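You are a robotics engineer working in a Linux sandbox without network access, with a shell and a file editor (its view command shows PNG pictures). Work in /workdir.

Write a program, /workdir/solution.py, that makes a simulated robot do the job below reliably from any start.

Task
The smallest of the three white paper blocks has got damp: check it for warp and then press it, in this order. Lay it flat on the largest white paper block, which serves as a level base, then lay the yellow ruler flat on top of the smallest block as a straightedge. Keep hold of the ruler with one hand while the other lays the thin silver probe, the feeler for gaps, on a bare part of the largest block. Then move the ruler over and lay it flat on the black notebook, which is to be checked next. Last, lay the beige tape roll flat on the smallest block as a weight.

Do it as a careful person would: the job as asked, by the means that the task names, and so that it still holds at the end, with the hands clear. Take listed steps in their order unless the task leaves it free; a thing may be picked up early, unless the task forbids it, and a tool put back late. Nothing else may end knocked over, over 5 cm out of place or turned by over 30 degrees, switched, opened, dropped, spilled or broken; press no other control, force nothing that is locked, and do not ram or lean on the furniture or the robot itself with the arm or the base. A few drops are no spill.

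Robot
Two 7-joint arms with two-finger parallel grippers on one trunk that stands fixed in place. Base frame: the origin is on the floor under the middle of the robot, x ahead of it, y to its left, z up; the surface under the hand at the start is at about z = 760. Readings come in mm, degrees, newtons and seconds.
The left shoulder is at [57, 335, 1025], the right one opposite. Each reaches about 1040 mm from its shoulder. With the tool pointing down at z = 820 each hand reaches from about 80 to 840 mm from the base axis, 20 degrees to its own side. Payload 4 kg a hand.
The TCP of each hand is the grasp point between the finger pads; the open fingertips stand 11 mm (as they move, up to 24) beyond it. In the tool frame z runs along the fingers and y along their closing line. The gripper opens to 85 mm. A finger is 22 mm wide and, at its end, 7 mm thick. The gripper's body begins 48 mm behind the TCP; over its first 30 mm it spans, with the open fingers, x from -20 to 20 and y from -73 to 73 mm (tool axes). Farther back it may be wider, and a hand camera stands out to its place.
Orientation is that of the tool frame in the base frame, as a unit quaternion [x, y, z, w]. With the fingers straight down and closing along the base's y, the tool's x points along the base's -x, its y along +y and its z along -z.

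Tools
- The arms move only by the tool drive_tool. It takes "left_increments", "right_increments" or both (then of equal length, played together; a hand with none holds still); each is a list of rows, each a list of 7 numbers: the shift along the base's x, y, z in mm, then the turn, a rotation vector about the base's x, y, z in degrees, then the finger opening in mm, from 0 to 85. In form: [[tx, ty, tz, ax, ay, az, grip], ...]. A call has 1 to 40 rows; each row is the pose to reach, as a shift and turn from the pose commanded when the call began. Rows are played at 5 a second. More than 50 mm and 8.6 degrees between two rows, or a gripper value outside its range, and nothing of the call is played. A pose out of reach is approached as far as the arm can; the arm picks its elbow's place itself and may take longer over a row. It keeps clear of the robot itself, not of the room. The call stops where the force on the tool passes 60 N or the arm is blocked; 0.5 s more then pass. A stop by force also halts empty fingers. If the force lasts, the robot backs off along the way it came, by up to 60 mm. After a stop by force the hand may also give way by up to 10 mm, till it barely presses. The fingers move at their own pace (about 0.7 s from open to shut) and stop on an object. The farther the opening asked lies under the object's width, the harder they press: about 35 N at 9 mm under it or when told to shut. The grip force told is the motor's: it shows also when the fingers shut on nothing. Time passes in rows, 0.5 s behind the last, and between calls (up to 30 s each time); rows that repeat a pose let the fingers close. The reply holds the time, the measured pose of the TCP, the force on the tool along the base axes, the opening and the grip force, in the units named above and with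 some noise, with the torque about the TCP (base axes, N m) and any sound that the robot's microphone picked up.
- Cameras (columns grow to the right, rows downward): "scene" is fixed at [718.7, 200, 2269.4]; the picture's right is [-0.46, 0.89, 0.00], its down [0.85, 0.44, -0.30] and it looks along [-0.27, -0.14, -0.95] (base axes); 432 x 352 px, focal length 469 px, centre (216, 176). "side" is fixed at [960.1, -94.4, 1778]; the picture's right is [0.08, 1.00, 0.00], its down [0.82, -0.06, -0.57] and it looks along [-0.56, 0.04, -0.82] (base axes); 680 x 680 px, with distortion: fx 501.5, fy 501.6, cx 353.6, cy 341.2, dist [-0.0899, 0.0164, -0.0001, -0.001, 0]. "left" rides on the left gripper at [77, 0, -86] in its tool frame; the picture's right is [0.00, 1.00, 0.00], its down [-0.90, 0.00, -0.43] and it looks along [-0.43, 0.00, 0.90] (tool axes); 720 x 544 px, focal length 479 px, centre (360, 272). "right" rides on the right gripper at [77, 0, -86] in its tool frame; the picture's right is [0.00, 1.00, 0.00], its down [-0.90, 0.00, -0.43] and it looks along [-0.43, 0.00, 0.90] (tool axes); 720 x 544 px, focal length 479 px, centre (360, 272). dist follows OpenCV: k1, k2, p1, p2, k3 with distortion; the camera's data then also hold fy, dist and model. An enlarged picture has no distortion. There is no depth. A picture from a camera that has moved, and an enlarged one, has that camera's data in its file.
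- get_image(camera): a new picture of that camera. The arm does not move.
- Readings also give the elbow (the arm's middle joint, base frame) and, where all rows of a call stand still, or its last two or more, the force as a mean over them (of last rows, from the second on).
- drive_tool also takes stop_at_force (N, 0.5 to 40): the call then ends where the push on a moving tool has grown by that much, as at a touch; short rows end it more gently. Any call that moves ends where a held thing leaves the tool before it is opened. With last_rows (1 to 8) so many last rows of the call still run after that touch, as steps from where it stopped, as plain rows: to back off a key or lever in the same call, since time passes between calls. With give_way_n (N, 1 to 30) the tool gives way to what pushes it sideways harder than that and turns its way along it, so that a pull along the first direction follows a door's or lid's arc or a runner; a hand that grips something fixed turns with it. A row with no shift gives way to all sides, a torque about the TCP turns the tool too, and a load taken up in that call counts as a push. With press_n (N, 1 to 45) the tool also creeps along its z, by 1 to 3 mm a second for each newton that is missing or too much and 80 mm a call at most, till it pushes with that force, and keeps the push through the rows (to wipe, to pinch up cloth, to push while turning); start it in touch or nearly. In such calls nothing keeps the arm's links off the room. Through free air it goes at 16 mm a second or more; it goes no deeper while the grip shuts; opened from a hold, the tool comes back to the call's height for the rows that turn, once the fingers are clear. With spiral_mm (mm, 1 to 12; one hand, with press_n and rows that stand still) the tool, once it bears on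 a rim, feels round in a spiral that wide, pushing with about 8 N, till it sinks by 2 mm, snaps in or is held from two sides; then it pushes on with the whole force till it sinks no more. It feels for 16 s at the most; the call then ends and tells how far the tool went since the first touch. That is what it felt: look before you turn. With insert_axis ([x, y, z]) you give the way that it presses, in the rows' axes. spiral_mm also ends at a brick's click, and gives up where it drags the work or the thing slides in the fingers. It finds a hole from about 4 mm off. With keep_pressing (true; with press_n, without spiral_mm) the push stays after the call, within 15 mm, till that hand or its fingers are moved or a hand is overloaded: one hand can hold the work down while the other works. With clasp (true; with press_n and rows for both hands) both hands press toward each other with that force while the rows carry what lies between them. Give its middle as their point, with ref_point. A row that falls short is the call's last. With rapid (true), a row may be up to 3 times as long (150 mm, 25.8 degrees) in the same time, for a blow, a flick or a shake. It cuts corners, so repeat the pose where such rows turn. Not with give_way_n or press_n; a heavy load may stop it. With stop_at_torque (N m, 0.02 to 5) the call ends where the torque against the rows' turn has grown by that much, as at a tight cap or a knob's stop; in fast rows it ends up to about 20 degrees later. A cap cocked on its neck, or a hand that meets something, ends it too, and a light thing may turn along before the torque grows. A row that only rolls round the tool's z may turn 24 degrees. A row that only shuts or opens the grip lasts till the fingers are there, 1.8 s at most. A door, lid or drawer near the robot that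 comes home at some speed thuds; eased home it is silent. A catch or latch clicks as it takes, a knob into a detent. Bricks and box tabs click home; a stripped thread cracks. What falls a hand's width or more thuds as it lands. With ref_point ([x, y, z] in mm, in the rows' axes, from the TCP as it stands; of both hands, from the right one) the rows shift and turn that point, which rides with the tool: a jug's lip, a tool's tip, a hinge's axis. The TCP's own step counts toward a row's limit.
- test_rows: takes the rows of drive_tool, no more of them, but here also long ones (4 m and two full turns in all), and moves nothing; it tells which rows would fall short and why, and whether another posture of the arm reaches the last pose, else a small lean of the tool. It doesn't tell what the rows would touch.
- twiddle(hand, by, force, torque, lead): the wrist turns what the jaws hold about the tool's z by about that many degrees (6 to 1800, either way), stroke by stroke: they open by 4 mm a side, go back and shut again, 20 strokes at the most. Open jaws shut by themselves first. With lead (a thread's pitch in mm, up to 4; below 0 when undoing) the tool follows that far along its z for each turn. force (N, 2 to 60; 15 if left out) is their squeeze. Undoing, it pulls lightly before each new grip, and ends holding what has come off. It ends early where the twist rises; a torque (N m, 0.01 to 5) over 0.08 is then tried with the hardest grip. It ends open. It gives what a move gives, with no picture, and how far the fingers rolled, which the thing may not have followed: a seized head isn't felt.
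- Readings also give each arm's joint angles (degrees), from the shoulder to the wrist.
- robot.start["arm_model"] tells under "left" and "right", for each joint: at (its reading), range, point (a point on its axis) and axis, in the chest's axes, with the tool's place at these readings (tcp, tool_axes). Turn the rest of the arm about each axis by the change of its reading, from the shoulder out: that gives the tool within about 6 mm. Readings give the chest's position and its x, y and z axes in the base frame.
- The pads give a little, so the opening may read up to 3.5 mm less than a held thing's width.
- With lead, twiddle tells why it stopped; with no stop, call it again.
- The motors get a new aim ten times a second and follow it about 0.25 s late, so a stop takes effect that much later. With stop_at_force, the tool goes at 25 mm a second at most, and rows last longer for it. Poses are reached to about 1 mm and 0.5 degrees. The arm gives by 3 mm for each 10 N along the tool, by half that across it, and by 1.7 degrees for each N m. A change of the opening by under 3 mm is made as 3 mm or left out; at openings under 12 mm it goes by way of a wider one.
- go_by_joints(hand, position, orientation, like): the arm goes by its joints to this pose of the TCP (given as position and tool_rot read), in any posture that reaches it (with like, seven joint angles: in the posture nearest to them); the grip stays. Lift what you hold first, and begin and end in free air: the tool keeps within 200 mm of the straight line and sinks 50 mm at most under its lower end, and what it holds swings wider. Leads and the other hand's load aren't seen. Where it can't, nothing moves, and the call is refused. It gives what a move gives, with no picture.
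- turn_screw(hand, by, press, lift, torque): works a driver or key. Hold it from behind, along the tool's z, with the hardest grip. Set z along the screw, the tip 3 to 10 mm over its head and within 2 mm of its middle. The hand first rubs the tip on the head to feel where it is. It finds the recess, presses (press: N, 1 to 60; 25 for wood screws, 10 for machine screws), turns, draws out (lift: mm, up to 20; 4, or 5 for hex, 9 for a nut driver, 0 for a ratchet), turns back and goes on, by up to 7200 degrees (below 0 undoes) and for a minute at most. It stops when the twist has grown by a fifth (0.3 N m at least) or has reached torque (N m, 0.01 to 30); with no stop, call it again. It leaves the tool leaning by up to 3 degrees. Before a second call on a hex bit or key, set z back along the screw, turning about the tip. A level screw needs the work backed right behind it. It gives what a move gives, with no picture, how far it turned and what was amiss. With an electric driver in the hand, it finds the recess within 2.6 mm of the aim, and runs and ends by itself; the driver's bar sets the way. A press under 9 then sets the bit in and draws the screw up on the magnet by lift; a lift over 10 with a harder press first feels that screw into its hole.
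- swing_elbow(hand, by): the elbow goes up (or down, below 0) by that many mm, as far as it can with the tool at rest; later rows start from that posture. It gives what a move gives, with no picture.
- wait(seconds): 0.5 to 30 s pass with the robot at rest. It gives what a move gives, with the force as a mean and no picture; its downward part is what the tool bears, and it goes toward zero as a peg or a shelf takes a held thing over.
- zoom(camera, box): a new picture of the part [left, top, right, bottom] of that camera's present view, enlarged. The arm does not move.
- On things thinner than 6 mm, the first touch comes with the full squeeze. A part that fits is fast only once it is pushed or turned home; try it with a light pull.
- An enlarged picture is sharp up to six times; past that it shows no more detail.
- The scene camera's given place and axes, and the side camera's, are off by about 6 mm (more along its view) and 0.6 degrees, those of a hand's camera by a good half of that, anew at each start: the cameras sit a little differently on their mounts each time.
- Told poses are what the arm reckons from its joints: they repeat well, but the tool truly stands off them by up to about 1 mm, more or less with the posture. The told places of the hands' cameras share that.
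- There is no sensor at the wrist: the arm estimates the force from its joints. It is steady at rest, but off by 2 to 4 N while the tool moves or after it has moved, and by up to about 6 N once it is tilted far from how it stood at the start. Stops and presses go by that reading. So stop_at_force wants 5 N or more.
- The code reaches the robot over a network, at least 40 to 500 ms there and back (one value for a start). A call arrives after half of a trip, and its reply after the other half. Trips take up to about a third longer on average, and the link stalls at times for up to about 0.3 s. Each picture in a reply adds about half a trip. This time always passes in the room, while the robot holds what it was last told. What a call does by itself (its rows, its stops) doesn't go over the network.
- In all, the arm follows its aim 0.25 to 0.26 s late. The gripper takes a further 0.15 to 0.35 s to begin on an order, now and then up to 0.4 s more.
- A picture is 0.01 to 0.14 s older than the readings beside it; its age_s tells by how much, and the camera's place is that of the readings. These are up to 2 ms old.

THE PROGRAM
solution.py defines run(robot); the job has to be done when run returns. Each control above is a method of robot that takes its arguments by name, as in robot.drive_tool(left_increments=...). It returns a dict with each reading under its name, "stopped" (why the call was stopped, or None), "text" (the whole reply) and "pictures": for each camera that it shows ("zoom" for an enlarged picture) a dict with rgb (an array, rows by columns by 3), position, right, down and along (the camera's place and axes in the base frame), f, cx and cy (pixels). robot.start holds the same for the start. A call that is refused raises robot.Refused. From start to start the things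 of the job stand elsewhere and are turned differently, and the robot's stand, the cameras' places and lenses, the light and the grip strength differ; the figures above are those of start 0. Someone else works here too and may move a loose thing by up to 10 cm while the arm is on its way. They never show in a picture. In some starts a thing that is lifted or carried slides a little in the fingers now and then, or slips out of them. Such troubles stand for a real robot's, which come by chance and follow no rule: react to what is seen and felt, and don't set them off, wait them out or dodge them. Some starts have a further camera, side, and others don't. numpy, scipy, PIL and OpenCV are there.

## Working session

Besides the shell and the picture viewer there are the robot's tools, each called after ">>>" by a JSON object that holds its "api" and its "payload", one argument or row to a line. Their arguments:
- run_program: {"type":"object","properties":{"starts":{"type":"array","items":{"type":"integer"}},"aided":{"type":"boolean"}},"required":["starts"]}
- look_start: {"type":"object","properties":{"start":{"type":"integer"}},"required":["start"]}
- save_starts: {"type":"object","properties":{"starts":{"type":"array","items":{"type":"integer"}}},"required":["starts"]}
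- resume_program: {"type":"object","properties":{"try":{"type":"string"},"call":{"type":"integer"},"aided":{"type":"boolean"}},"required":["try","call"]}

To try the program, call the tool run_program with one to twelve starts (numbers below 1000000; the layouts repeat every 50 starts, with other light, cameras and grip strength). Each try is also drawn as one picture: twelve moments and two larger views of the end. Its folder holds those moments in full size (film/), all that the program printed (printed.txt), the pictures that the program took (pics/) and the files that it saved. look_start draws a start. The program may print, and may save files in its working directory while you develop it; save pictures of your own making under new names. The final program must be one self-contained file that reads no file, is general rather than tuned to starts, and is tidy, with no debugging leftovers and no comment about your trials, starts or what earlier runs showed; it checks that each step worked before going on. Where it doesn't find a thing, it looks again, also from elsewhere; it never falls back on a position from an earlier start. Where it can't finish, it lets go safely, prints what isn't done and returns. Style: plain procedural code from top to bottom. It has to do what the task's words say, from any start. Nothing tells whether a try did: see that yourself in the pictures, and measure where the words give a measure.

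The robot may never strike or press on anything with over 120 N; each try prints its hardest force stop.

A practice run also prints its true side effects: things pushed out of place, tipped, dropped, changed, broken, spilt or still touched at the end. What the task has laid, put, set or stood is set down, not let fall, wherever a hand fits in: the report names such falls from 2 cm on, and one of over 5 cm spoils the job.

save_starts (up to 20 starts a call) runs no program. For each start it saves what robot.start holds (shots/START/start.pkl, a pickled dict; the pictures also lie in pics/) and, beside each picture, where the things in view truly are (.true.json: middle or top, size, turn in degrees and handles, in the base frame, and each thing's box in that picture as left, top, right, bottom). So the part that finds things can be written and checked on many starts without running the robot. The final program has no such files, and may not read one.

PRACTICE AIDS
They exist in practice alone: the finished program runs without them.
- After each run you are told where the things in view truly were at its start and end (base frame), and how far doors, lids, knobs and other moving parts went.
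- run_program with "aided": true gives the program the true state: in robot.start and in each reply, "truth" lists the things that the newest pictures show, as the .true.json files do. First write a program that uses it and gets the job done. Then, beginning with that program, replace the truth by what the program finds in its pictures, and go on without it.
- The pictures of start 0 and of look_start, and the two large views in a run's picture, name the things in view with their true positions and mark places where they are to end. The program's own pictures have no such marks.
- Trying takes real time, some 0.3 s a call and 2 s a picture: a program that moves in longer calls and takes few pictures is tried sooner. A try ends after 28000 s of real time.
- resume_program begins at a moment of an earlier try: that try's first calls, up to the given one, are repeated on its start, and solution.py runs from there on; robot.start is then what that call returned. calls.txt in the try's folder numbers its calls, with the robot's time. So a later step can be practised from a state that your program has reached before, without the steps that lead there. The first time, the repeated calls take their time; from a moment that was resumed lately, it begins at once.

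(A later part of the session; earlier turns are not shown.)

```bash
cd /workdir && cat src/c_find.py src/d_look.py; cat src/h_slip.py
```

```text
# ------------------------------------------------------- recognising things

def disc(view, radius):
    """A round kernel that has about this radius on the table."""
    width = 2 * max(1, int(radius * view.focal / (view.origin[2] - TABLE))) + 1
    return cv2.getStructuringElement(cv2.MORPH_ELLIPSE, (width, width))


def thin_ridges(job, view):
    """Narrow streaks: those lighter than their ground, and on the paper of a block the darker ones too."""
    darkest = view.rgb.min(axis=-1)
    shade, narrow = np.log(darkest + 8.0), disc(view, 4.5)
    lighter = shade - np.log(cv2.medianBlur(darkest.astype(np.uint8), len(disc(view, 11.0))) + 8.5)
    streaks = np.maximum(cv2.morphologyEx(shade, cv2.MORPH_TOPHAT, narrow), cv2.morphologyEx(shade, cv2.MORPH_BLACKHAT, narrow))
    streaks = cv2.morphologyEx(cv2.morphologyEx(streaks, cv2.MORPH_CLOSE, narrow), cv2.MORPH_TOPHAT, disc(view, 7.0))
    paper = np.zeros_like(darkest)
    for block in {"large block", "small block"} & set(job.places):
        cover(paper, view, solid(block, job.places[block], grow=-5.0)[4:], 1.0)
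    return 6.0 * np.tanh(np.maximum(lighter / 1.5, streaks * paper / 0.12))


def likeness(job, view, name):
    """A picture that is high on the named thing and drops at its rim. One unit is a faint edge."""
    kind = name.split()[-1]
    if kind not in view.likeness:
        red, green, blue = np.moveaxis(view.rgb, -1, 0)
        darkest, brightest = view.rgb.min(axis=-1), view.rgb.max(axis=-1)
        if kind == "block":
            value = darkest / 2.5
        elif kind == "ruler":
            value = ((red + green) / 2 - blue) / 20.0
        elif kind == "tape":
            value = 30.0 * (red - blue) / (red + blue + 30.0)
        elif kind == "notebook":
            level = np.maximum(red, green)      # blue is left out: the cover has a bluish sheen
            value = 5.0 * ramp((level - darkest) / (level + 12.0), 0.42, 0.15) * ramp(brightest, 150.0, 100.0)
            value = cv2.morphologyEx(value, cv2.MORPH_OPEN, disc(view, 2.5))
        else:
            value = thin_ridges(job, view)
        view.likeness[kind] = value.astype(np.float32)
    return view.likeness[kind]


def hide_rim(mask, view, name, place, outside, inside):
    """Take a band along a thing's rim, with its side faces, out of a mask."""
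    rest = np.ones_like(mask)
    cover(rest, view, solid(name, place, grow=outside), 0.0)
    cover(rest, view, solid(name, place, grow=-inside)[4:], 1.0)
    mask *= rest


def telling(job, view, name, z):
    """The parts of a picture in which other known things neither hide nor mimic a thing lying at height z."""
    clear = view.clear.copy()
    if name == "small block" and z > TABLE + 5.0:
        hide_rim(clear, view, "large block", job.places["large block"], 15.0, 2.5)
    if name == "probe" and z > TABLE + 5.0 and "small block" in job.places:
        hide_rim(clear, view, "small block", job.places["small block"], 4.0, 5.0)
    for other, place in job.places.items():
        if name in RESTS_ON[other] and place[3] > z + 2.0 and other not in job.held.values():
            cover(clear, view, solid(other, place, grow=1.0), 0.0)
    return clear


def rim(name):
    """Points round a thing's outline and their outward normals, in its own axes."""
    u, v = SIZE[name][0] / 2, SIZE[name][1] / 2
    if name == "tape":
        normals = heading(np.arange(0.0, 360.0, 6.0)).T
        return np.vstack([u * normals, (u - TAPE_WALL) * normals[::2]]), np.vstack([normals, -normals[::2]])
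    lines = []
    for side in (-1, 1):
        if name == "probe":
            lines += [((4 - u, side * v), (u - 12, side * v), (0, side)),
                      ((u + 6, side), (u + NEEDLE - 5, side), (0, side)), ((-u, -1), (-u, 1), (-1, 0))]
        else:
            lines += [((6 - u, side * v), (u - 6, side * v), (0, side)), ((side * u, 6 - v), (side * u, v - 6), (side, 0))]
    points = [np.linspace(start, end, int(np.linalg.norm(np.subtract(end, start)) / 5) + 2) for start, end, _ in lines]
    normals = [np.tile(line[2], (len(part), 1)) for line, part in zip(lines, points)]
    return np.vstack(points), np.vstack(normals).astype(float)


def outline_height(name):
    return SIZE[name][2] / (1 if name.endswith("block") else 2)


def find_edges(job, view, name, place, reach):
    """Look across each point of the rim for the edge that lies within reach of it."""
    own_points, own_normals = rim(name)
    points, normals = to_base(place, own_points), to_base(place, own_normals) - place[:2]
    z = np.full(len(points), place[3] + outline_height(name))
    if name in ("tape", "ruler", "notebook"):
        z = place[3] + SIZE[name][2] * (np.sum(normals * (view.origin[:2] - points), axis=1) < 0.0)
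    offsets = np.arange(-reach - 2.0, reach + 2.1, 0.5)
    lattice = (points[:, None, None] + offsets[:, None, None] * normals[:, None, None]
               + np.linspace(-4.0, 4.0, 7)[:, None] * (normals @ [[0, 1], [-1, 0]])[:, None, None])
    pixels = project(view, at_height(lattice, z[:, None, None])).reshape(len(points), -1, 2)
    profile = sample(likeness(job, view, name), pixels).reshape(lattice.shape[:3]).mean(axis=2)
    drop = (profile[:, :-4] + profile[:, 1:-3] - profile[:, 3:-1] - profile[:, 4:])[:, 1:-1] / 2
    offsets = offsets[3:-3]
    appeal = np.log1p(np.maximum(drop, 0.0)) * np.exp(-0.5 * (offsets / reach) ** 2)
    peak = np.pad((drop[:, 1:-1] > drop[:, :-2]) & (drop[:, 1:-1] >= drop[:, 2:]), ((0, 0), (1, 1)))
    best = np.clip(np.argmax(appeal * peak, axis=1), 1, len(offsets) - 2)
    before, top, after = (drop[np.arange(len(points)), best + step] for step in (-1, 0, 1))
    offset = offsets[best] + np.clip(0.25 * (after - before) / np.maximum(2 * top - before - after, 1e-6), -0.3, 0.3)
    shown = sample(telling(job, view, name, place[3]), pixels).min(axis=1) > 0.99
    found = shown & (top > 0.8) & peak.any(axis=1)
    return SimpleNamespace(view=view, shown=shown, found=found, offset=offset, z=z[found],
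                           pixels=project(view, at_height(points + offset[:, None] * normals, z))[found],
                           points=own_points[found], normals=own_normals[found])


def misfit(edges, place):
    """How far each edge that was found lies outside the rim of a thing at this place."""
    seen = to_thing(place, unproject(edges.view, edges.pixels, edges.z))
    return np.sum((seen - edges.points) * edges.normals, axis=1)


def fit_place(job, name, views, guess, reaches=(8.0, 4.0, 3.0)):
    """Settle a guess on the edges in the views, and tell how well they bear it out.

    seen is the share of the rim that is in view, agree the share of that on which an edge lies,
    worst the same for the poorest side, and pinned whether edges fix the thing along both its axes.
    """
    place, leeway = np.array(guess, float), np.array([30.0, 30.0, 20.0, 1.8])
    for reach in reaches:
        place[3] = support_under(job, name, place)
        edges = [find_edges(job, view, name, place, reach) for view in views]

        def residuals(change):
            moved, swell = place + [*change[:3], 0.0], change[3]
            return np.concatenate([misfit(part, moved) - swell for part in edges] + [0.3 * change[:3], [swell] * 3])

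        change = least_squares(residuals, np.zeros(4), bounds=(-leeway, leeway), loss="cauchy", f_scale=reach / 4, max_nfev=30).x
        place[:3] += change[:3] * [1.0, 1.0, name != "tape"]
    slack, normals = SLACK.get(name, 1.8), rim(name)[1]
    edges = [find_edges(job, view, name, place, slack + 3.0) for view in views]
    shown = sum(part.shown * 1.0 for part in edges)
    strays = change[3] + patch(-CAMERA_PLAY, CAMERA_PLAY, -CAMERA_PLAY, CAMERA_PLAY, step=1.0) @ normals.T
    agree = sum(max(part.found / (1.0 + ((part.offset - strays) / slack) ** 4), key=np.sum) for part in edges)
    sides = [side for side in (normals @ heading(np.arange(0, 360, 90)) > 0.7).T if shown[side].sum() >= 4]
    return SimpleNamespace(place=place, seen=np.mean(shown > 0), agree=agree.sum() / max(shown.sum(), 1.0),
                           worst=min([1.0] + [agree[side].sum() / shown[side].sum() for side in sides]),
                           pinned=(np.minimum(agree, 1.0) @ normals ** 2).min() > 5.0)


def contrast(image, shown, blur):
    """Where an image stands above or under its surroundings, from -1 to 1."""
    around = cv2.GaussianBlur(image * shown, (0, 0), blur) / (cv2.GaussianBlur(shown, (0, 0), blur) + 1e-6)
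    return np.tanh(image - around) * shown


def template(name, angle, cell, blur):
    """The contrast that the thing alone would give, turned by angle."""
    length, width, _ = SIZE[name]
    turned = np.array([0.0, 0.0, angle])
    size = cell * np.ceil(np.abs(to_base(turned, footprint(name))).max(axis=0) / cell + 2 * blur)
    u, v = np.moveaxis(to_thing(turned, grid((-size[0], size[0] + 0.1, -size[1], size[1] + 0.1), cell)), -1, 0)
    outside = np.maximum(np.abs(u) - length / 2, np.abs(v) - width / 2)
    if name == "tape":
        outside = np.abs(np.hypot(u, v) - (width - TAPE_WALL) / 2) - TAPE_WALL / 2
    if name == "probe":
        outside = np.minimum(outside, np.maximum(np.abs(u - (length + NEEDLE) / 2) - NEEDLE / 2, np.abs(v) - 1.0))
    inside = ramp(outside, cell / 2, -cell / 2).astype(np.float32)
    return inside - cv2.GaussianBlur(inside, (0, 0), blur)


def likely_places(job, name, views, cell, count, near=None, turned=True):
    """The places, near a point or anywhere, where the views laid flat on the desk look most like the thing."""
    span = SIZE[name][0] / 2 + STRAY + 55.0
    box = MAP_BOX if near is None else (near[0] - span, near[0] + span, near[1] - span, near[1] + span)
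    cells, blur = grid(box, cell), 2.5
    z = job.places[name][3] if name in job.places else TABLE
    pixels = [project(view, at_height(cells, z + outline_height(name))) for view in views]
    shown = [(sample(telling(job, view, name, z), part) > 0.99).astype(np.float32) for view, part in zip(views, pixels)]
    picture = sum(contrast(sample(likeness(job, view, name), part), mask, blur) for view, part, mask in zip(views, pixels, shown))
    picture, seen = picture / np.maximum(sum(shown), 1.0), np.minimum(sum(shown), 1.0)
    angles = (0.0, {"tape": 1.0, "probe": 360.0}.get(name, 180.0)) if turned else job.places[name][2] + [-12.0, 12.0]
    best, best_angle = np.full((2, *cells.shape[:2]), -1.0)
    for angle in np.arange(*angles, 250.0 * cell / max(SIZE[name][0], 140.0)):
        kernel = template(name, angle, cell, blur)
        weight = cv2.filter2D(seen, -1, np.abs(kernel), borderType=cv2.BORDER_CONSTANT) + 0.4 * np.abs(kernel).sum()
        score = cv2.filter2D(picture, -1, kernel, borderType=cv2.BORDER_CONSTANT) / weight
        best_angle[score > best] = angle
        best = np.maximum(best, score)
    if near is None:
        best[cv2.dilate(sample(job.mat, map_cells(cells)), np.ones((int(50 / cell),) * 2)) == 0] = -1.0
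    else:
        best[np.linalg.norm(cells - near, axis=-1) > STRAY] = -1.0
    places = []
    for _ in range(count):
        top = np.unravel_index(np.argmax(best), best.shape)
        places.append(np.array([*cells[top], best_angle[top], z]))
        best[np.linalg.norm(cells - cells[top], axis=-1) < 20.0] = -1.0
    return places


def convincing(job, name, fit):
    """Whether enough of the rim agrees. Less is asked where edges are faint, after false alarms,
    and of a thing that has slipped from the hand and may lie askew.
    """
    faint = name == "tape" or (name in ("small block", "probe") and fit.place[3] > TABLE)
    bar = max(0.45, (0.62 if faint else 0.8) - 0.12 * job.leniency[name])
    return fit.agree > bar and fit.worst > bar - 0.58


def could_be_probe(views, place):
    """Whether a streak is light and colourless, unlike a pencil or a brush, and lies where the right hand works."""
    handle = at_height(to_base(place, patch(-42.0, 34.0, -1.5, 1.5, step=2.0)), place[3] + 5.0)[None]
    colours = np.vstack([sample(view.rgb, project(view, handle))[sample(view.clear, project(view, handle)) > 0.99]
                         for view in views])
    if not len(colours) or not in_reach("right", (at_height(place[:2], CARRY), 0.0, 0.0)):
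        return False
    darkest, brightest = colours.min(axis=1), colours.max(axis=1)
    return np.median(darkest) > 60.0 and np.median((brightest - darkest) / (brightest + 12.0)) < 0.24


def recognise(job, name, views, near=None, in_part=False):
    """Search the views for a thing, near a point or all over the desk, and note its place.

    With in_part a corner of it is enough, provided that it has hardly turned.
    """
    guesses = likely_places(job, name, views, 1.5 if name == "probe" else 2.5, 8, near, turned=not in_part)
    fits = [fit_place(job, name, views, guess) for guess in guesses]
    for fit in fits:
        if name == "probe" and not could_be_probe(views, fit.place):
            fit.agree /= 4.0
    fit = max(fits, key=lambda fit: fit.agree ** 2 * min(fit.seen, 0.4 + fit.seen / 2))
    job.hunch[name] = fit.place[:2]
    known = job.places.get(name)
    unmoved = known is not None and np.linalg.norm(fit.place[:2] - known[:2]) < 6.0
    job.leniency[name] += unmoved and fit.seen > 0.1
    enough = fit.pinned if in_part else fit.seen > (0.35 if name in FLAT and known is not None and near is not None else 0.75)
    if enough and convincing(job, name, fit):
        job.places[name] = fit.place
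        return True
    return False


def confirm(job, name, views, least_seen=0.0):
    """Whether the views, which may show only part of a thing, bear out its place. Refines that place."""
    fit = fit_place(job, name, views, job.places[name])
    if fit.seen < least_seen or not convincing(job, name, fit):
        return False
    job.places[name] = fit.place
    return True


def sightings(job, name, views):
    """A thing's rough place and its edges, fitted to each view alone, in the views that show it well."""
    options = []
    for guess in likely_places(job, name, views, 4.0, 3):
        fits = [(view, fit_place(job, name, [view], guess, (14.0, 8.0, 4.0, 3.0))) for view in views]
        options.append([(view, fit) for view, fit in fits if fit.seen > 0.35 and fit.agree > 0.75])
    merits = [max([0.0] + [fit.seen * fit.agree for _, fit in option]) for option in options]
    if max(merits) < 0.7:
        return None, []
    option = options[int(np.argmax(merits))]
    return option[0][1].place, [find_edges(job, view, name, fit.place, 3.0) for view, fit in option]


def calibrate(job, views):
    """Measure how each hand's camera sits on its mount, from things that are seen from several sides."""
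    seen = [sightings(job, name, views) for name in ("large block", "small block", "ruler", "tape")]
    seen = [(place, parts) for place, parts in seen if parts]
    spread = np.tile([1.5, 1.5, 1.5, 0.15, 0.15, 0.15], 2)

    def misfits(values):
        job.mount["left"][:], job.mount["right"][:] = values[:6], values[6:12]
        return np.concatenate([[]] + [misfit(edges, place + [*change[:3], 0.0]) - change[3]
                                      for (place, parts), change in zip(seen, values[12:].reshape(-1, 4)) for edges in parts])

    def residuals(values, weights):
        return np.concatenate([weights * misfits(values), values[:12] / spread, 0.01 * values[12:]])

    values, weights = np.zeros(12 + 4 * len(seen)), 1.0
    for tolerance in (4.0, 3.0, 2.0, 1.5, 1.0, 1.0, 1.0):
        values = least_squares(residuals, values, args=(weights,), method="lm", max_nfev=3 * len(values)).x
        weights = 1.0 / (1.0 + (misfits(values) / tolerance) ** 2)


# ----------------------------------------------------------------- looking

def lookout_pose(hand, point, turn=0.0, height=LOOKOUT):
    """A pose from which the hand's camera has this point of the table in the clear part of its view."""
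    yaw = bearing(point - SHOULDER[hand][:2]) + SIDE[hand] * (10.0 + turn)
    pose = (at_height(point - (0.3 * height - 77.0) * heading(yaw), TABLE + height - 86.0), yaw, 0.0)
    outward = heading(bearing(pose[0][:2] - SHOULDER[hand][:2]))
    for _ in range(40):
        if not in_reach(hand, pose):
            pose[0][:2] -= 10.0 * outward * np.sign(np.linalg.norm(pose[0][:2] - SHOULDER[hand][:2]) - 300.0)
    return pose


def survey(job, hands, farther=0.0):
    """Views of the whole near part of the desk, from the hands named."""
    views = []
    job.grip.update(dict.fromkeys(hands, OPEN))
    for x, y, height, yaw in ((380, 150, 370, -10), (470, 150, 140, 30), (480, 190, 370, 90), (380, 520, 370, 25)):
        travel(job, {hand: (np.array([x + farther, y * SIDE[hand], TABLE + height]), yaw * SIDE[hand], 0.0) for hand in hands})
        views += [take_view(job, hand) for hand in hands]
    return views


def find(job, hand, name):
    """Look for a thing from high up: where it should be, then from other sides, then all over the desk."""
    job.grip[hand] = OPEN
    last, views = job.places[name][:2] if name in job.places else job.hunch[name], []
    for shift, turn, height in ((0.0, 0.0, LOOKOUT), (0.0, 80.0, LOOKOUT), (-70.0, 30.0, 300.0), (70.0, 0.0, 300.0)):
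        travel(job, {hand: lookout_pose(hand, last + [shift, 0.0], turn, height)})
        views.append(take_view(job, hand))
        if recognise(job, name, views[-1:], last) or (len(views) > 1 and recognise(job, name, views, last)):
            update_map(job, views)
            return
    hands = [other for other in SIDE if not holds(job, other)]
    views = survey(job, hands, farther=70.0)
    if not recognise(job, name, views):
        raise RuntimeError(f"the {name} is not to be found")
    update_map(job, views)
    for other in hands:
        park(job, other)


def shift_load(job, hand, point):
    """Bring the middle of the load over a point, at carrying height."""
    if job.held[hand] == "small block":
        place = job.places["small block"]
        clasp_move(job, at_height(point - place[:2], CLASP_CARRY - place[3]))
    else:
        travel(job, {hand: carry_pose(job, hand, point, job.yaw[hand])})


def find_under_load(job, hand, name):
    """Look for a thing from several places, without taking the load higher than it may fall."""
    hands = list(SIDE) if job.held[hand] == "small block" else [hand]
    last, views = job.places[name][:2], []
    frame = np.array([*last, job.yaw[hand]])
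    for shift in ((90, -50), (90, 50), (0, 80), (-70, 50), (-70, -50), (0, -80), (0, 0)):
        shift_load(job, hand, over_desk(job, to_base(frame, shift)))
        if not holds(job, hand):
            break
        views += [take_view(job, looking) for looking in hands]
        if recognise(job, name, views, last, in_part=True):
            return True
    return False


def still_there(job, name, *hands):
    """Take a close look from where the hands stand: is the thing where it was?"""
    return confirm(job, name, [take_view(job, hand) for hand in hands])


def locate(job, hand, *names):
    """Look down on things where they should be, the lowest first, and search for any that is not there."""
    job.grip[hand] = OPEN
    travel(job, {hand: lookout_pose(hand, np.mean([job.places[name][:2] for name in names], axis=0), height=380.0)})
    views = [take_view(job, hand)]
    for name in names:
        if not confirm(job, name, views, least_seen=0.3):
            find(job, hand, name)

# ---- test: whole job, with loads lost on purpose at random points of their ways
_travel=travel; _left={'ruler':2,'probe':2,'tape':2,'ruler2':3}; _rng=[]
def travel(job,goals):
    if not _rng: _rng.append(np.random.default_rng(int(abs(sum(DEV['t0']['postcard block']['centre']))*7+job.now['left_position'][0]*10)+SEED))
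    rng=_rng[0]; hand=list(goals)[0]; name=job.held[hand]
    key='ruler2' if name=='ruler' and 'move_onto' in [f.name for f in traceback.extract_stack()] else name
    if len(goals)==1 and _left.get(key,0)>0 and np.linalg.norm(goals[hand][0][:2]-position(job,hand)[:2])>40 and rng.random()<0.7:
        _left[key]-=1; s=rng.uniform(0.1,0.9); p,y,l=goals[hand]
        a=at_level(job,hand,carry_level(job,hand))
        if _travel(job,{hand:(a[0]*(1-s)+p*s,a[1]*(1-s)+y*s,a[2]*(1-s)+l*s)}):
            g=job.grip[hand]; set_grip(job,hand,grip_width(name)+10.0); set_grip(job,hand,g); holds(job,hand)
            take_view(job,hand); t=DEV['truth'][TNAME[name]]; log('PRINT DROP',key,round(s,2),t['centre'],t['yaw'],'tilt',t['tilt'])
        return False
    return _travel(job,goals)
SEED=3
```

```bash
cd /workdir && cat runs/025_start164/log.txt | cut -c1-220 | head -120
```

```text
survey
    1 t1.8 survey |l [379.7, 149.7, 1130.3] y-10 F[-0.7, 0.4, -0.8] g85.2 j152 |r [379.1, -149.4, 1130.3] y10 F[0.3, 1.6, 0.4] g85.2 j144 
    view 0 left survey None
    view 1 right survey None
    4 t4.0 survey |l [469.9, 150.0, 899.7] y30 F[-1.0, -2.6, -1.1] g85.2 j109 |r [470.5, -150.7, 899.1] y-30 F[1.6, 1.7, -0.5] g85.2 j101 
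    view 2 left survey None
    view 3 right survey None
    7 t6.6 survey |l [479.9, 190.0, 1130.8] y90 F[1.7, -0.4, -2.1] g85.2 j66 |r [480.6, -189.8, 1130.1] y-90 F[0.1, 0.3, -1.6] g85.2 j62 
    view 4 left survey None
    view 5 right survey None
    10 t9.6 survey |l [380.1, 521.4, 1129.1] y25 F[1.4, -1.8, 0.3] g85.2 j173 |r [379.7, -520.4, 1129.9] y-25 F[0.0, 0.6, 0.6] g85.2 j163 
    view 6 left survey None
    view 7 right survey None
calibrate
   mounts [ 0.4  1.5 -2.3 -0.3  0.4  0.1] [ 0.1  2.4  1.5  0.2  0.1 -0. ] cpu 4.3
   recognise large block True [526.7, 33.4, 86.5, 760.0] ERR [-0.3, -0.6, -0.5, 0.0] cpu 2.4 seen 1.00 agree 0.97 worst 0.94 pin 1 at [527.0, 33.0, 87.0, 760.0]
   recognise small block True [434.7, -246.9, -0.7, 760.0] ERR [-0.3, -0.9, -0.7, 0.0] cpu 1.3 seen 1.00 agree 1.00 worst 0.99 pin 1 at [435.0, -247.0, -1.0, 760.0]
   recognise notebook True [428.5, 431.3, 97.6, 760.0] ERR [-0.5, 1.3, -0.4, 0.0] cpu 2.1 seen 1.00 agree 0.99 worst 0.98 pin 1 at [429.0, 431.0, 98.0, 760.0]
   recognise ruler True [567.5, 393.7, 96.9, 760.0] ERR [1.5, 0.7, -0.1, 0.4] cpu 2.4 seen 1.00 agree 1.00 worst 0.99 pin 1 at [568.0, 394.0, 97.0, 760.0]
   recognise probe True [609.1, -214.7, 97.7, 760.0] ERR [-0.0, -1.9, -0.3, -0.4] cpu 5.8 seen 1.00 agree 0.97 worst 0.96 pin 0 at [609.0, -215.0, 98.0, 760.0]
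   recognise tape True [525.3, -395.6, 0.0, 760.0] ERR [-0.7, -1.6, 0.0, 0.4] cpu 1.1 seen 1.00 agree 0.99 worst 0.98 pin 1 at [525.0, -396.0, 0.0, 760.0]
   grip small block mid [-0.  0.] turn 90.0 open None free 49.8
try_clasp
    13 t34.8 try_clasp |l [436.6, -177.0, 851.0] y-0 F[-0.6, 2.8, -1.8] g0.0 j108 |r [433.5, -316.5, 850.3] y-1 F[-0.6, 0.0, 0.8] g0.0 j149 
    view 8 left still_there small block
    view 9 right still_there small block
   confirm small block True [434.1, -246.3, -0.5, 760.0] ERR [-0.9, -0.3, -0.5, 0.0] cpu 0.1 seen 0.80 agree 0.98 worst 0.94 pin 1 at [434.0, -246.0, -1.0, 760.0]
    16 t37.1 try_clasp |l [433.8, -176.6, 812.5] y-0 F[-0.6, 0.0, -0.1] g0.0 j107 |r [433.7, -316.1, 813.3] y-0 F[0.0, 0.1, 0.5] g0.0 j148 
    17 t39.5 try_clasp |l [435.0, -177.6, 786.1] y-0 F[-0.2, -1.2, -0.5] g0.0 j106 |r [432.9, -316.0, 786.2] y-1 F[-1.0, -0.1, 0.2] g0.0 j146 
    view 10 left still_there small block
    view 11 right still_there small block
   confirm small block True [434.8, -246.0, -0.6, 760.0] ERR [-0.2, 0.0, -0.6, 0.0] cpu 0.1 seen 0.39 agree 1.00 worst 1.00 pin 1 at [435.0, -246.0, -1.0, 760.0]
    20 t43.4 clasp_move |l [437.8, -184.6, 786.3] y-1 F[-4.9, 21.5, 5.1] g0.0 j107 |r [434.6, -309.0, 786.0] y-1 F[-0.1, -22.2, 0.0] g0.0 j142 
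    21 t46.0 clasp_move |l [439.4, -183.4, 811.5] y-0 F[-0.2, 22.5, -4.5] g0.0 j107 |r [434.4, -306.8, 817.8] y-1 F[-0.1, -22.4, 0.6] g0.0 j144 
        >> postcard block [437.0, -245.0, 793.0] 178.0 tilt 4
  -> try_clasp True
    22 t54.0 clasp_move |l [534.8, 142.8, 817.0] y-3 F[0.7, 20.7, -1.6] g0.0 j138 |r [528.9, 19.2, 813.1] y-4 F[-1.0, -22.0, -1.9] g0.0 j117 
        >> postcard block [532.0, 81.0, 794.0] 177.0 tilt 2
    view 12 left still_there large block
    view 13 right still_there large block
   confirm large block True [526.8, 35.0, 86.6, 760.0] ERR [-0.2, 1.0, -0.4, 0.0] cpu 0.1 seen 0.09 agree 1.00 worst 1.00 pin 0 at [527.0, 35.0, 87.0, 760.0]
    25 t56.5 clasp_move |l [535.0, 142.4, 799.3] y-3 F[-0.3, 21.3, -1.7] g0.0 j137 |r [529.4, 18.5, 796.7] y-4 F[-1.7, -22.0, -0.2] g0.0 j116 
        >> postcard block [532.0, 81.0, 777.0] 178.0 tilt 1
    26 t58.3 unclasp |l [532.3, 148.9, 808.5] y-4 F[-1.4, -1.2, -3.3] g0.0 j139 |r [524.8, 11.9, 808.3] y-4 F[0.6, 0.1, 0.3] g0.0 j117 
        >> postcard block [529.0, 81.0, 775.0] 176.0 tilt 0
    27 t59.4 unclasp |l [531.9, 149.5, 847.9] y-4 F[-2.2, 0.5, -3.0] g0.0 j141 |r [525.3, 11.8, 848.5] y-4 F[0.4, -1.0, -0.8] g0.0 j118 
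    28 t60.2 lay_small_block |l [532.4, 149.3, 848.0] y-4 F[-1.9, 0.7, -2.2] g0.0 j141 |r [525.1, 12.4, 847.5] y-4 F[0.0, -0.5, -0.4] g0.0 j119 
    29 t62.5 park |l [439.1, 460.1, 980.8] y45 F[0.8, -1.0, 0.0] g0.0 j133 
locate right large block small block
    30 t64.6 locate |r [496.6, 39.8, 1054.3] y30 F[0.4, 0.7, -0.6] g85.2 j149 
    view 14 right locate large block
   confirm large block True [526.7, 33.0, 86.5, 760.0] ERR [-0.3, -1.0, -0.5, 0.0] cpu 0.1 seen 0.77 agree 1.00 worst 1.00 pin 1 at [527.0, 33.0, 87.0, 760.0]
   confirm small block True [528.5, 80.4, -3.8, 770.0] ERR [-0.5, -0.6, 0.2, 0.0] cpu 0.0 seen 1.00 agree 1.00 worst 0.99 pin 1 at [529.0, 80.0, -4.0, 770.0]
    32 t65.6 park |l [440.0, 459.5, 980.1] y45 F[-0.2, -0.7, 0.3] g0.0 j133 
pick_up right probe
   grip probe mid [12.  0.] turn 0.0 open 24.5 free 14.4
try_pinch right probe
    33 t69.5 try_pinch |r [607.7, -204.2, 848.2] y-82 F[0.3, 0.1, -0.1] g24.4 j67 
    view 15 right still_there probe
   confirm probe True [608.5, -216.0, 97.7, 760.0] ERR [-0.5, -3.2, -0.3, -0.4] cpu 0.2 seen 0.80 agree 0.99 worst 0.98 pin 0 at [609.0, -216.0, 98.0, 760.0]
    35 t70.7 try_pinch |r [607.0, -203.0, 820.2] y-82 F[-0.6, 0.9, 0.0] g24.4 j66 
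        >> stirring probe [538.0, -226.0, 763.0] 99.0 tilt 150
    36 t74.4 touch_down |r [607.0, -203.0, 783.6] y-82 F[0.4, 1.2, 1.0] g24.4 j65 stopped in row 15 (right hand): touch
        >> stirring probe [527.0, -232.0, 763.0] 100.0 tilt 150
    view 16 right still_there probe
   confirm probe False [608.5, -216.0, 97.7, 760.0] ERR [77.7, 37.7, -2.3, 0.6] cpu 0.3 seen 0.36 agree 0.00 worst 0.00 pin 0 at [609.0, -216.0, 98.0, 760.0]
  -> try_pinch False
    38 t76.5 pick_up |r [606.7, -202.8, 849.2] y-82 F[0.0, 0.4, -0.6] g24.4 j67 
find right probe
    39 t79.7 find |r [556.5, -218.4, 1104.1] y2 F[0.5, 0.6, -0.7] g85.2 j150 
    view 17 right find probe
   recognise probe True [529.7, -253.2, 100.1, 760.0] ERR [-1.1, 0.5, 0.1, 0.6] cpu 1.3 seen 1.00 agree 1.00 worst 1.00 pin 0 at [530.0, -253.0, 100.0, 760.0]
   grip probe mid [0. 0.] turn 0.0 open 24.5 free 72.0
try_pinch right probe
    41 t84.1 try_pinch |r [529.7, -253.1, 848.3] y-80 F[-0.6, 0.1, -0.4] g24.0 j70 
    view 18 right still_there probe
   confirm probe True [530.4, -254.8, 100.0, 760.0] ERR [-0.5, -1.2, 0.0, 0.6] cpu 0.1 seen 0.80 agree 1.00 worst 1.00 pin 0 at [530.0, -255.0, 100.0, 760.0]
    43 t85.4 try_pinch |r [530.9, -254.6, 819.7] y-80 F[-0.6, -0.6, -0.9] g24.0 j69 
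    44 t88.8 touch_down |r [531.2, -254.9, 783.9] y-80 F[-1.2, 1.9, 1.2] g24.0 j67 stopped in row 14 (right hand): touch
    view 19 right still_there probe
   confirm probe True [530.3, -256.0, 100.0, 760.0] ERR [-0.5, -2.3, 0.0, 0.6] cpu 0.3 seen 0.39 agree 1.00 worst 1.00 pin 0 at [530.0, -256.0, 100.0, 760.0]
    46 t90.0 shut_on |r [531.1, -255.0, 783.9] y-80 F[-0.5, 0.4, 2.5] g24.0 j67 
    47 t91.4 set_grip |r [530.5, -254.3, 784.2] y-80 F[-1.9, 1.4, 3.5] g7.2 j67 
    48 t93.0 try_pinch |r [530.5, -254.5, 819.3] y-80 F[0.4, 1.1, -0.1] g7.2 j69 
        >> stirring probe [527.0, -232.0, 798.0] 100.0 tilt 151
  -> try_pinch True
    49 t94.2 park |r [504.6, -310.7, 820.0] y-80 F[0.5, 1.9, 1.0] g7.2 j74 
        >> stirring probe [501.0, -288.0, 799.0] 100.0 tilt 151
    50 t95.5 set_grip |r [504.9, -311.1, 820.1] y-80 F[0.3, 1.3, 1.4] g16.8 j74 
        >> stirring probe [493.0, -286.0, 775.0] 97.0 tilt 85
    51 t96.9 set_grip |r [504.9, -311.2, 820.1] y-80 F[0.3, 1.3, 1.3] g0.0 j74 
PRINT The probe is not in the right hand.
    view 20 right travel probe
PRINT DROP probe 0.25 [493.0, -286.0, 775.0] 97.0 tilt 85
pick_up left ruler
   grip ruler mid [0. 0.] turn 0.0 open 46.0 free 15.0
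try_pinch left ruler
    53 t99.3 try_pinch |l [568.1, 393.4, 845.7] y97 F[-0.2, -0.2, -2.2] g45.6 j71 
    view 21 left still_there ruler
   confirm ruler True [566.3, 394.4, 96.9, 760.0] ERR [0.3, 1.4, -0.1, 0.4] cpu 0.0 seen 0.75 agree 1.00 worst 1.00 pin 1 at [566.0, 394.0, 97.0, 760.0]
    55 t100.5 try_pinch |l [566.1, 394.3, 817.4] y96 F[-0.1, -0.9, 0.1] g45.6 j71 
    56 t104.0 touch_down |l [565.6, 395.0, 781.4] y97 F[1.6, 0.0, -0.3] g45.6 j70 stopped in row 14 (left hand): touch
    view 22 left still_there ruler
   confirm ruler True [566.3, 394.4, 96.9, 760.0] ERR [0.3, 1.4, -0.1, 0.4] cpu 0.0 seen 0.21 agree 1.00 worst 1.00 pin 0 at [566.0, 394.0, 97.0, 760.0]
    58 t105.0 shut_on |l [565.7, 395.0, 781.3] y97 F[1.2, -0.1, 2.7] g46.0 j70 
    59 t106.7 set_grip |l [566.3, 394.8, 782.8] y97 F[-0.4, 0.0, 4.3] g34.0 j70 
    60 t108.5 try_pinch |l [565.8, 395.1, 816.1] y97 F[0.7, -1.0, -3.3] g34.0 j71 
        >> ruler [566.0, 393.0, 795.0] 97.0 tilt 0
  -> try_pinch True
    61 t109.4 park |l [569.9, 430.1, 817.8] y97 F[0.8, -2.1, -1.5] g34.0 j75 
        >> ruler [570.0, 428.0, 796.0] 97.0 tilt 0
pick_up right probe
find right probe
    62 t112.2 find |r [453.2, -306.7, 1104.5] y-7 F[-1.5, 0.5, -0.4] g85.2 j151 
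    view 23 right find probe
   recognise probe True [496.9, -311.8, 100.7, 774.2] ERR [1.3, -4.0, 3.7, 2.8] cpu 1.2 seen 1.00 agree 0.80 worst 0.00 pin 0 at [497.0, -312.0, 101.0, 774.0]
   grip probe mid [0. 0.] turn 0.0 open 24.5 free 19.2
try_pinch right probe
    64 t116.3 try_pinch |r [497.1, -310.9, 847.6] y-79 F[0.7, 0.1, -0.3] g24.4 j77 
    view 24 right still_there probe
```

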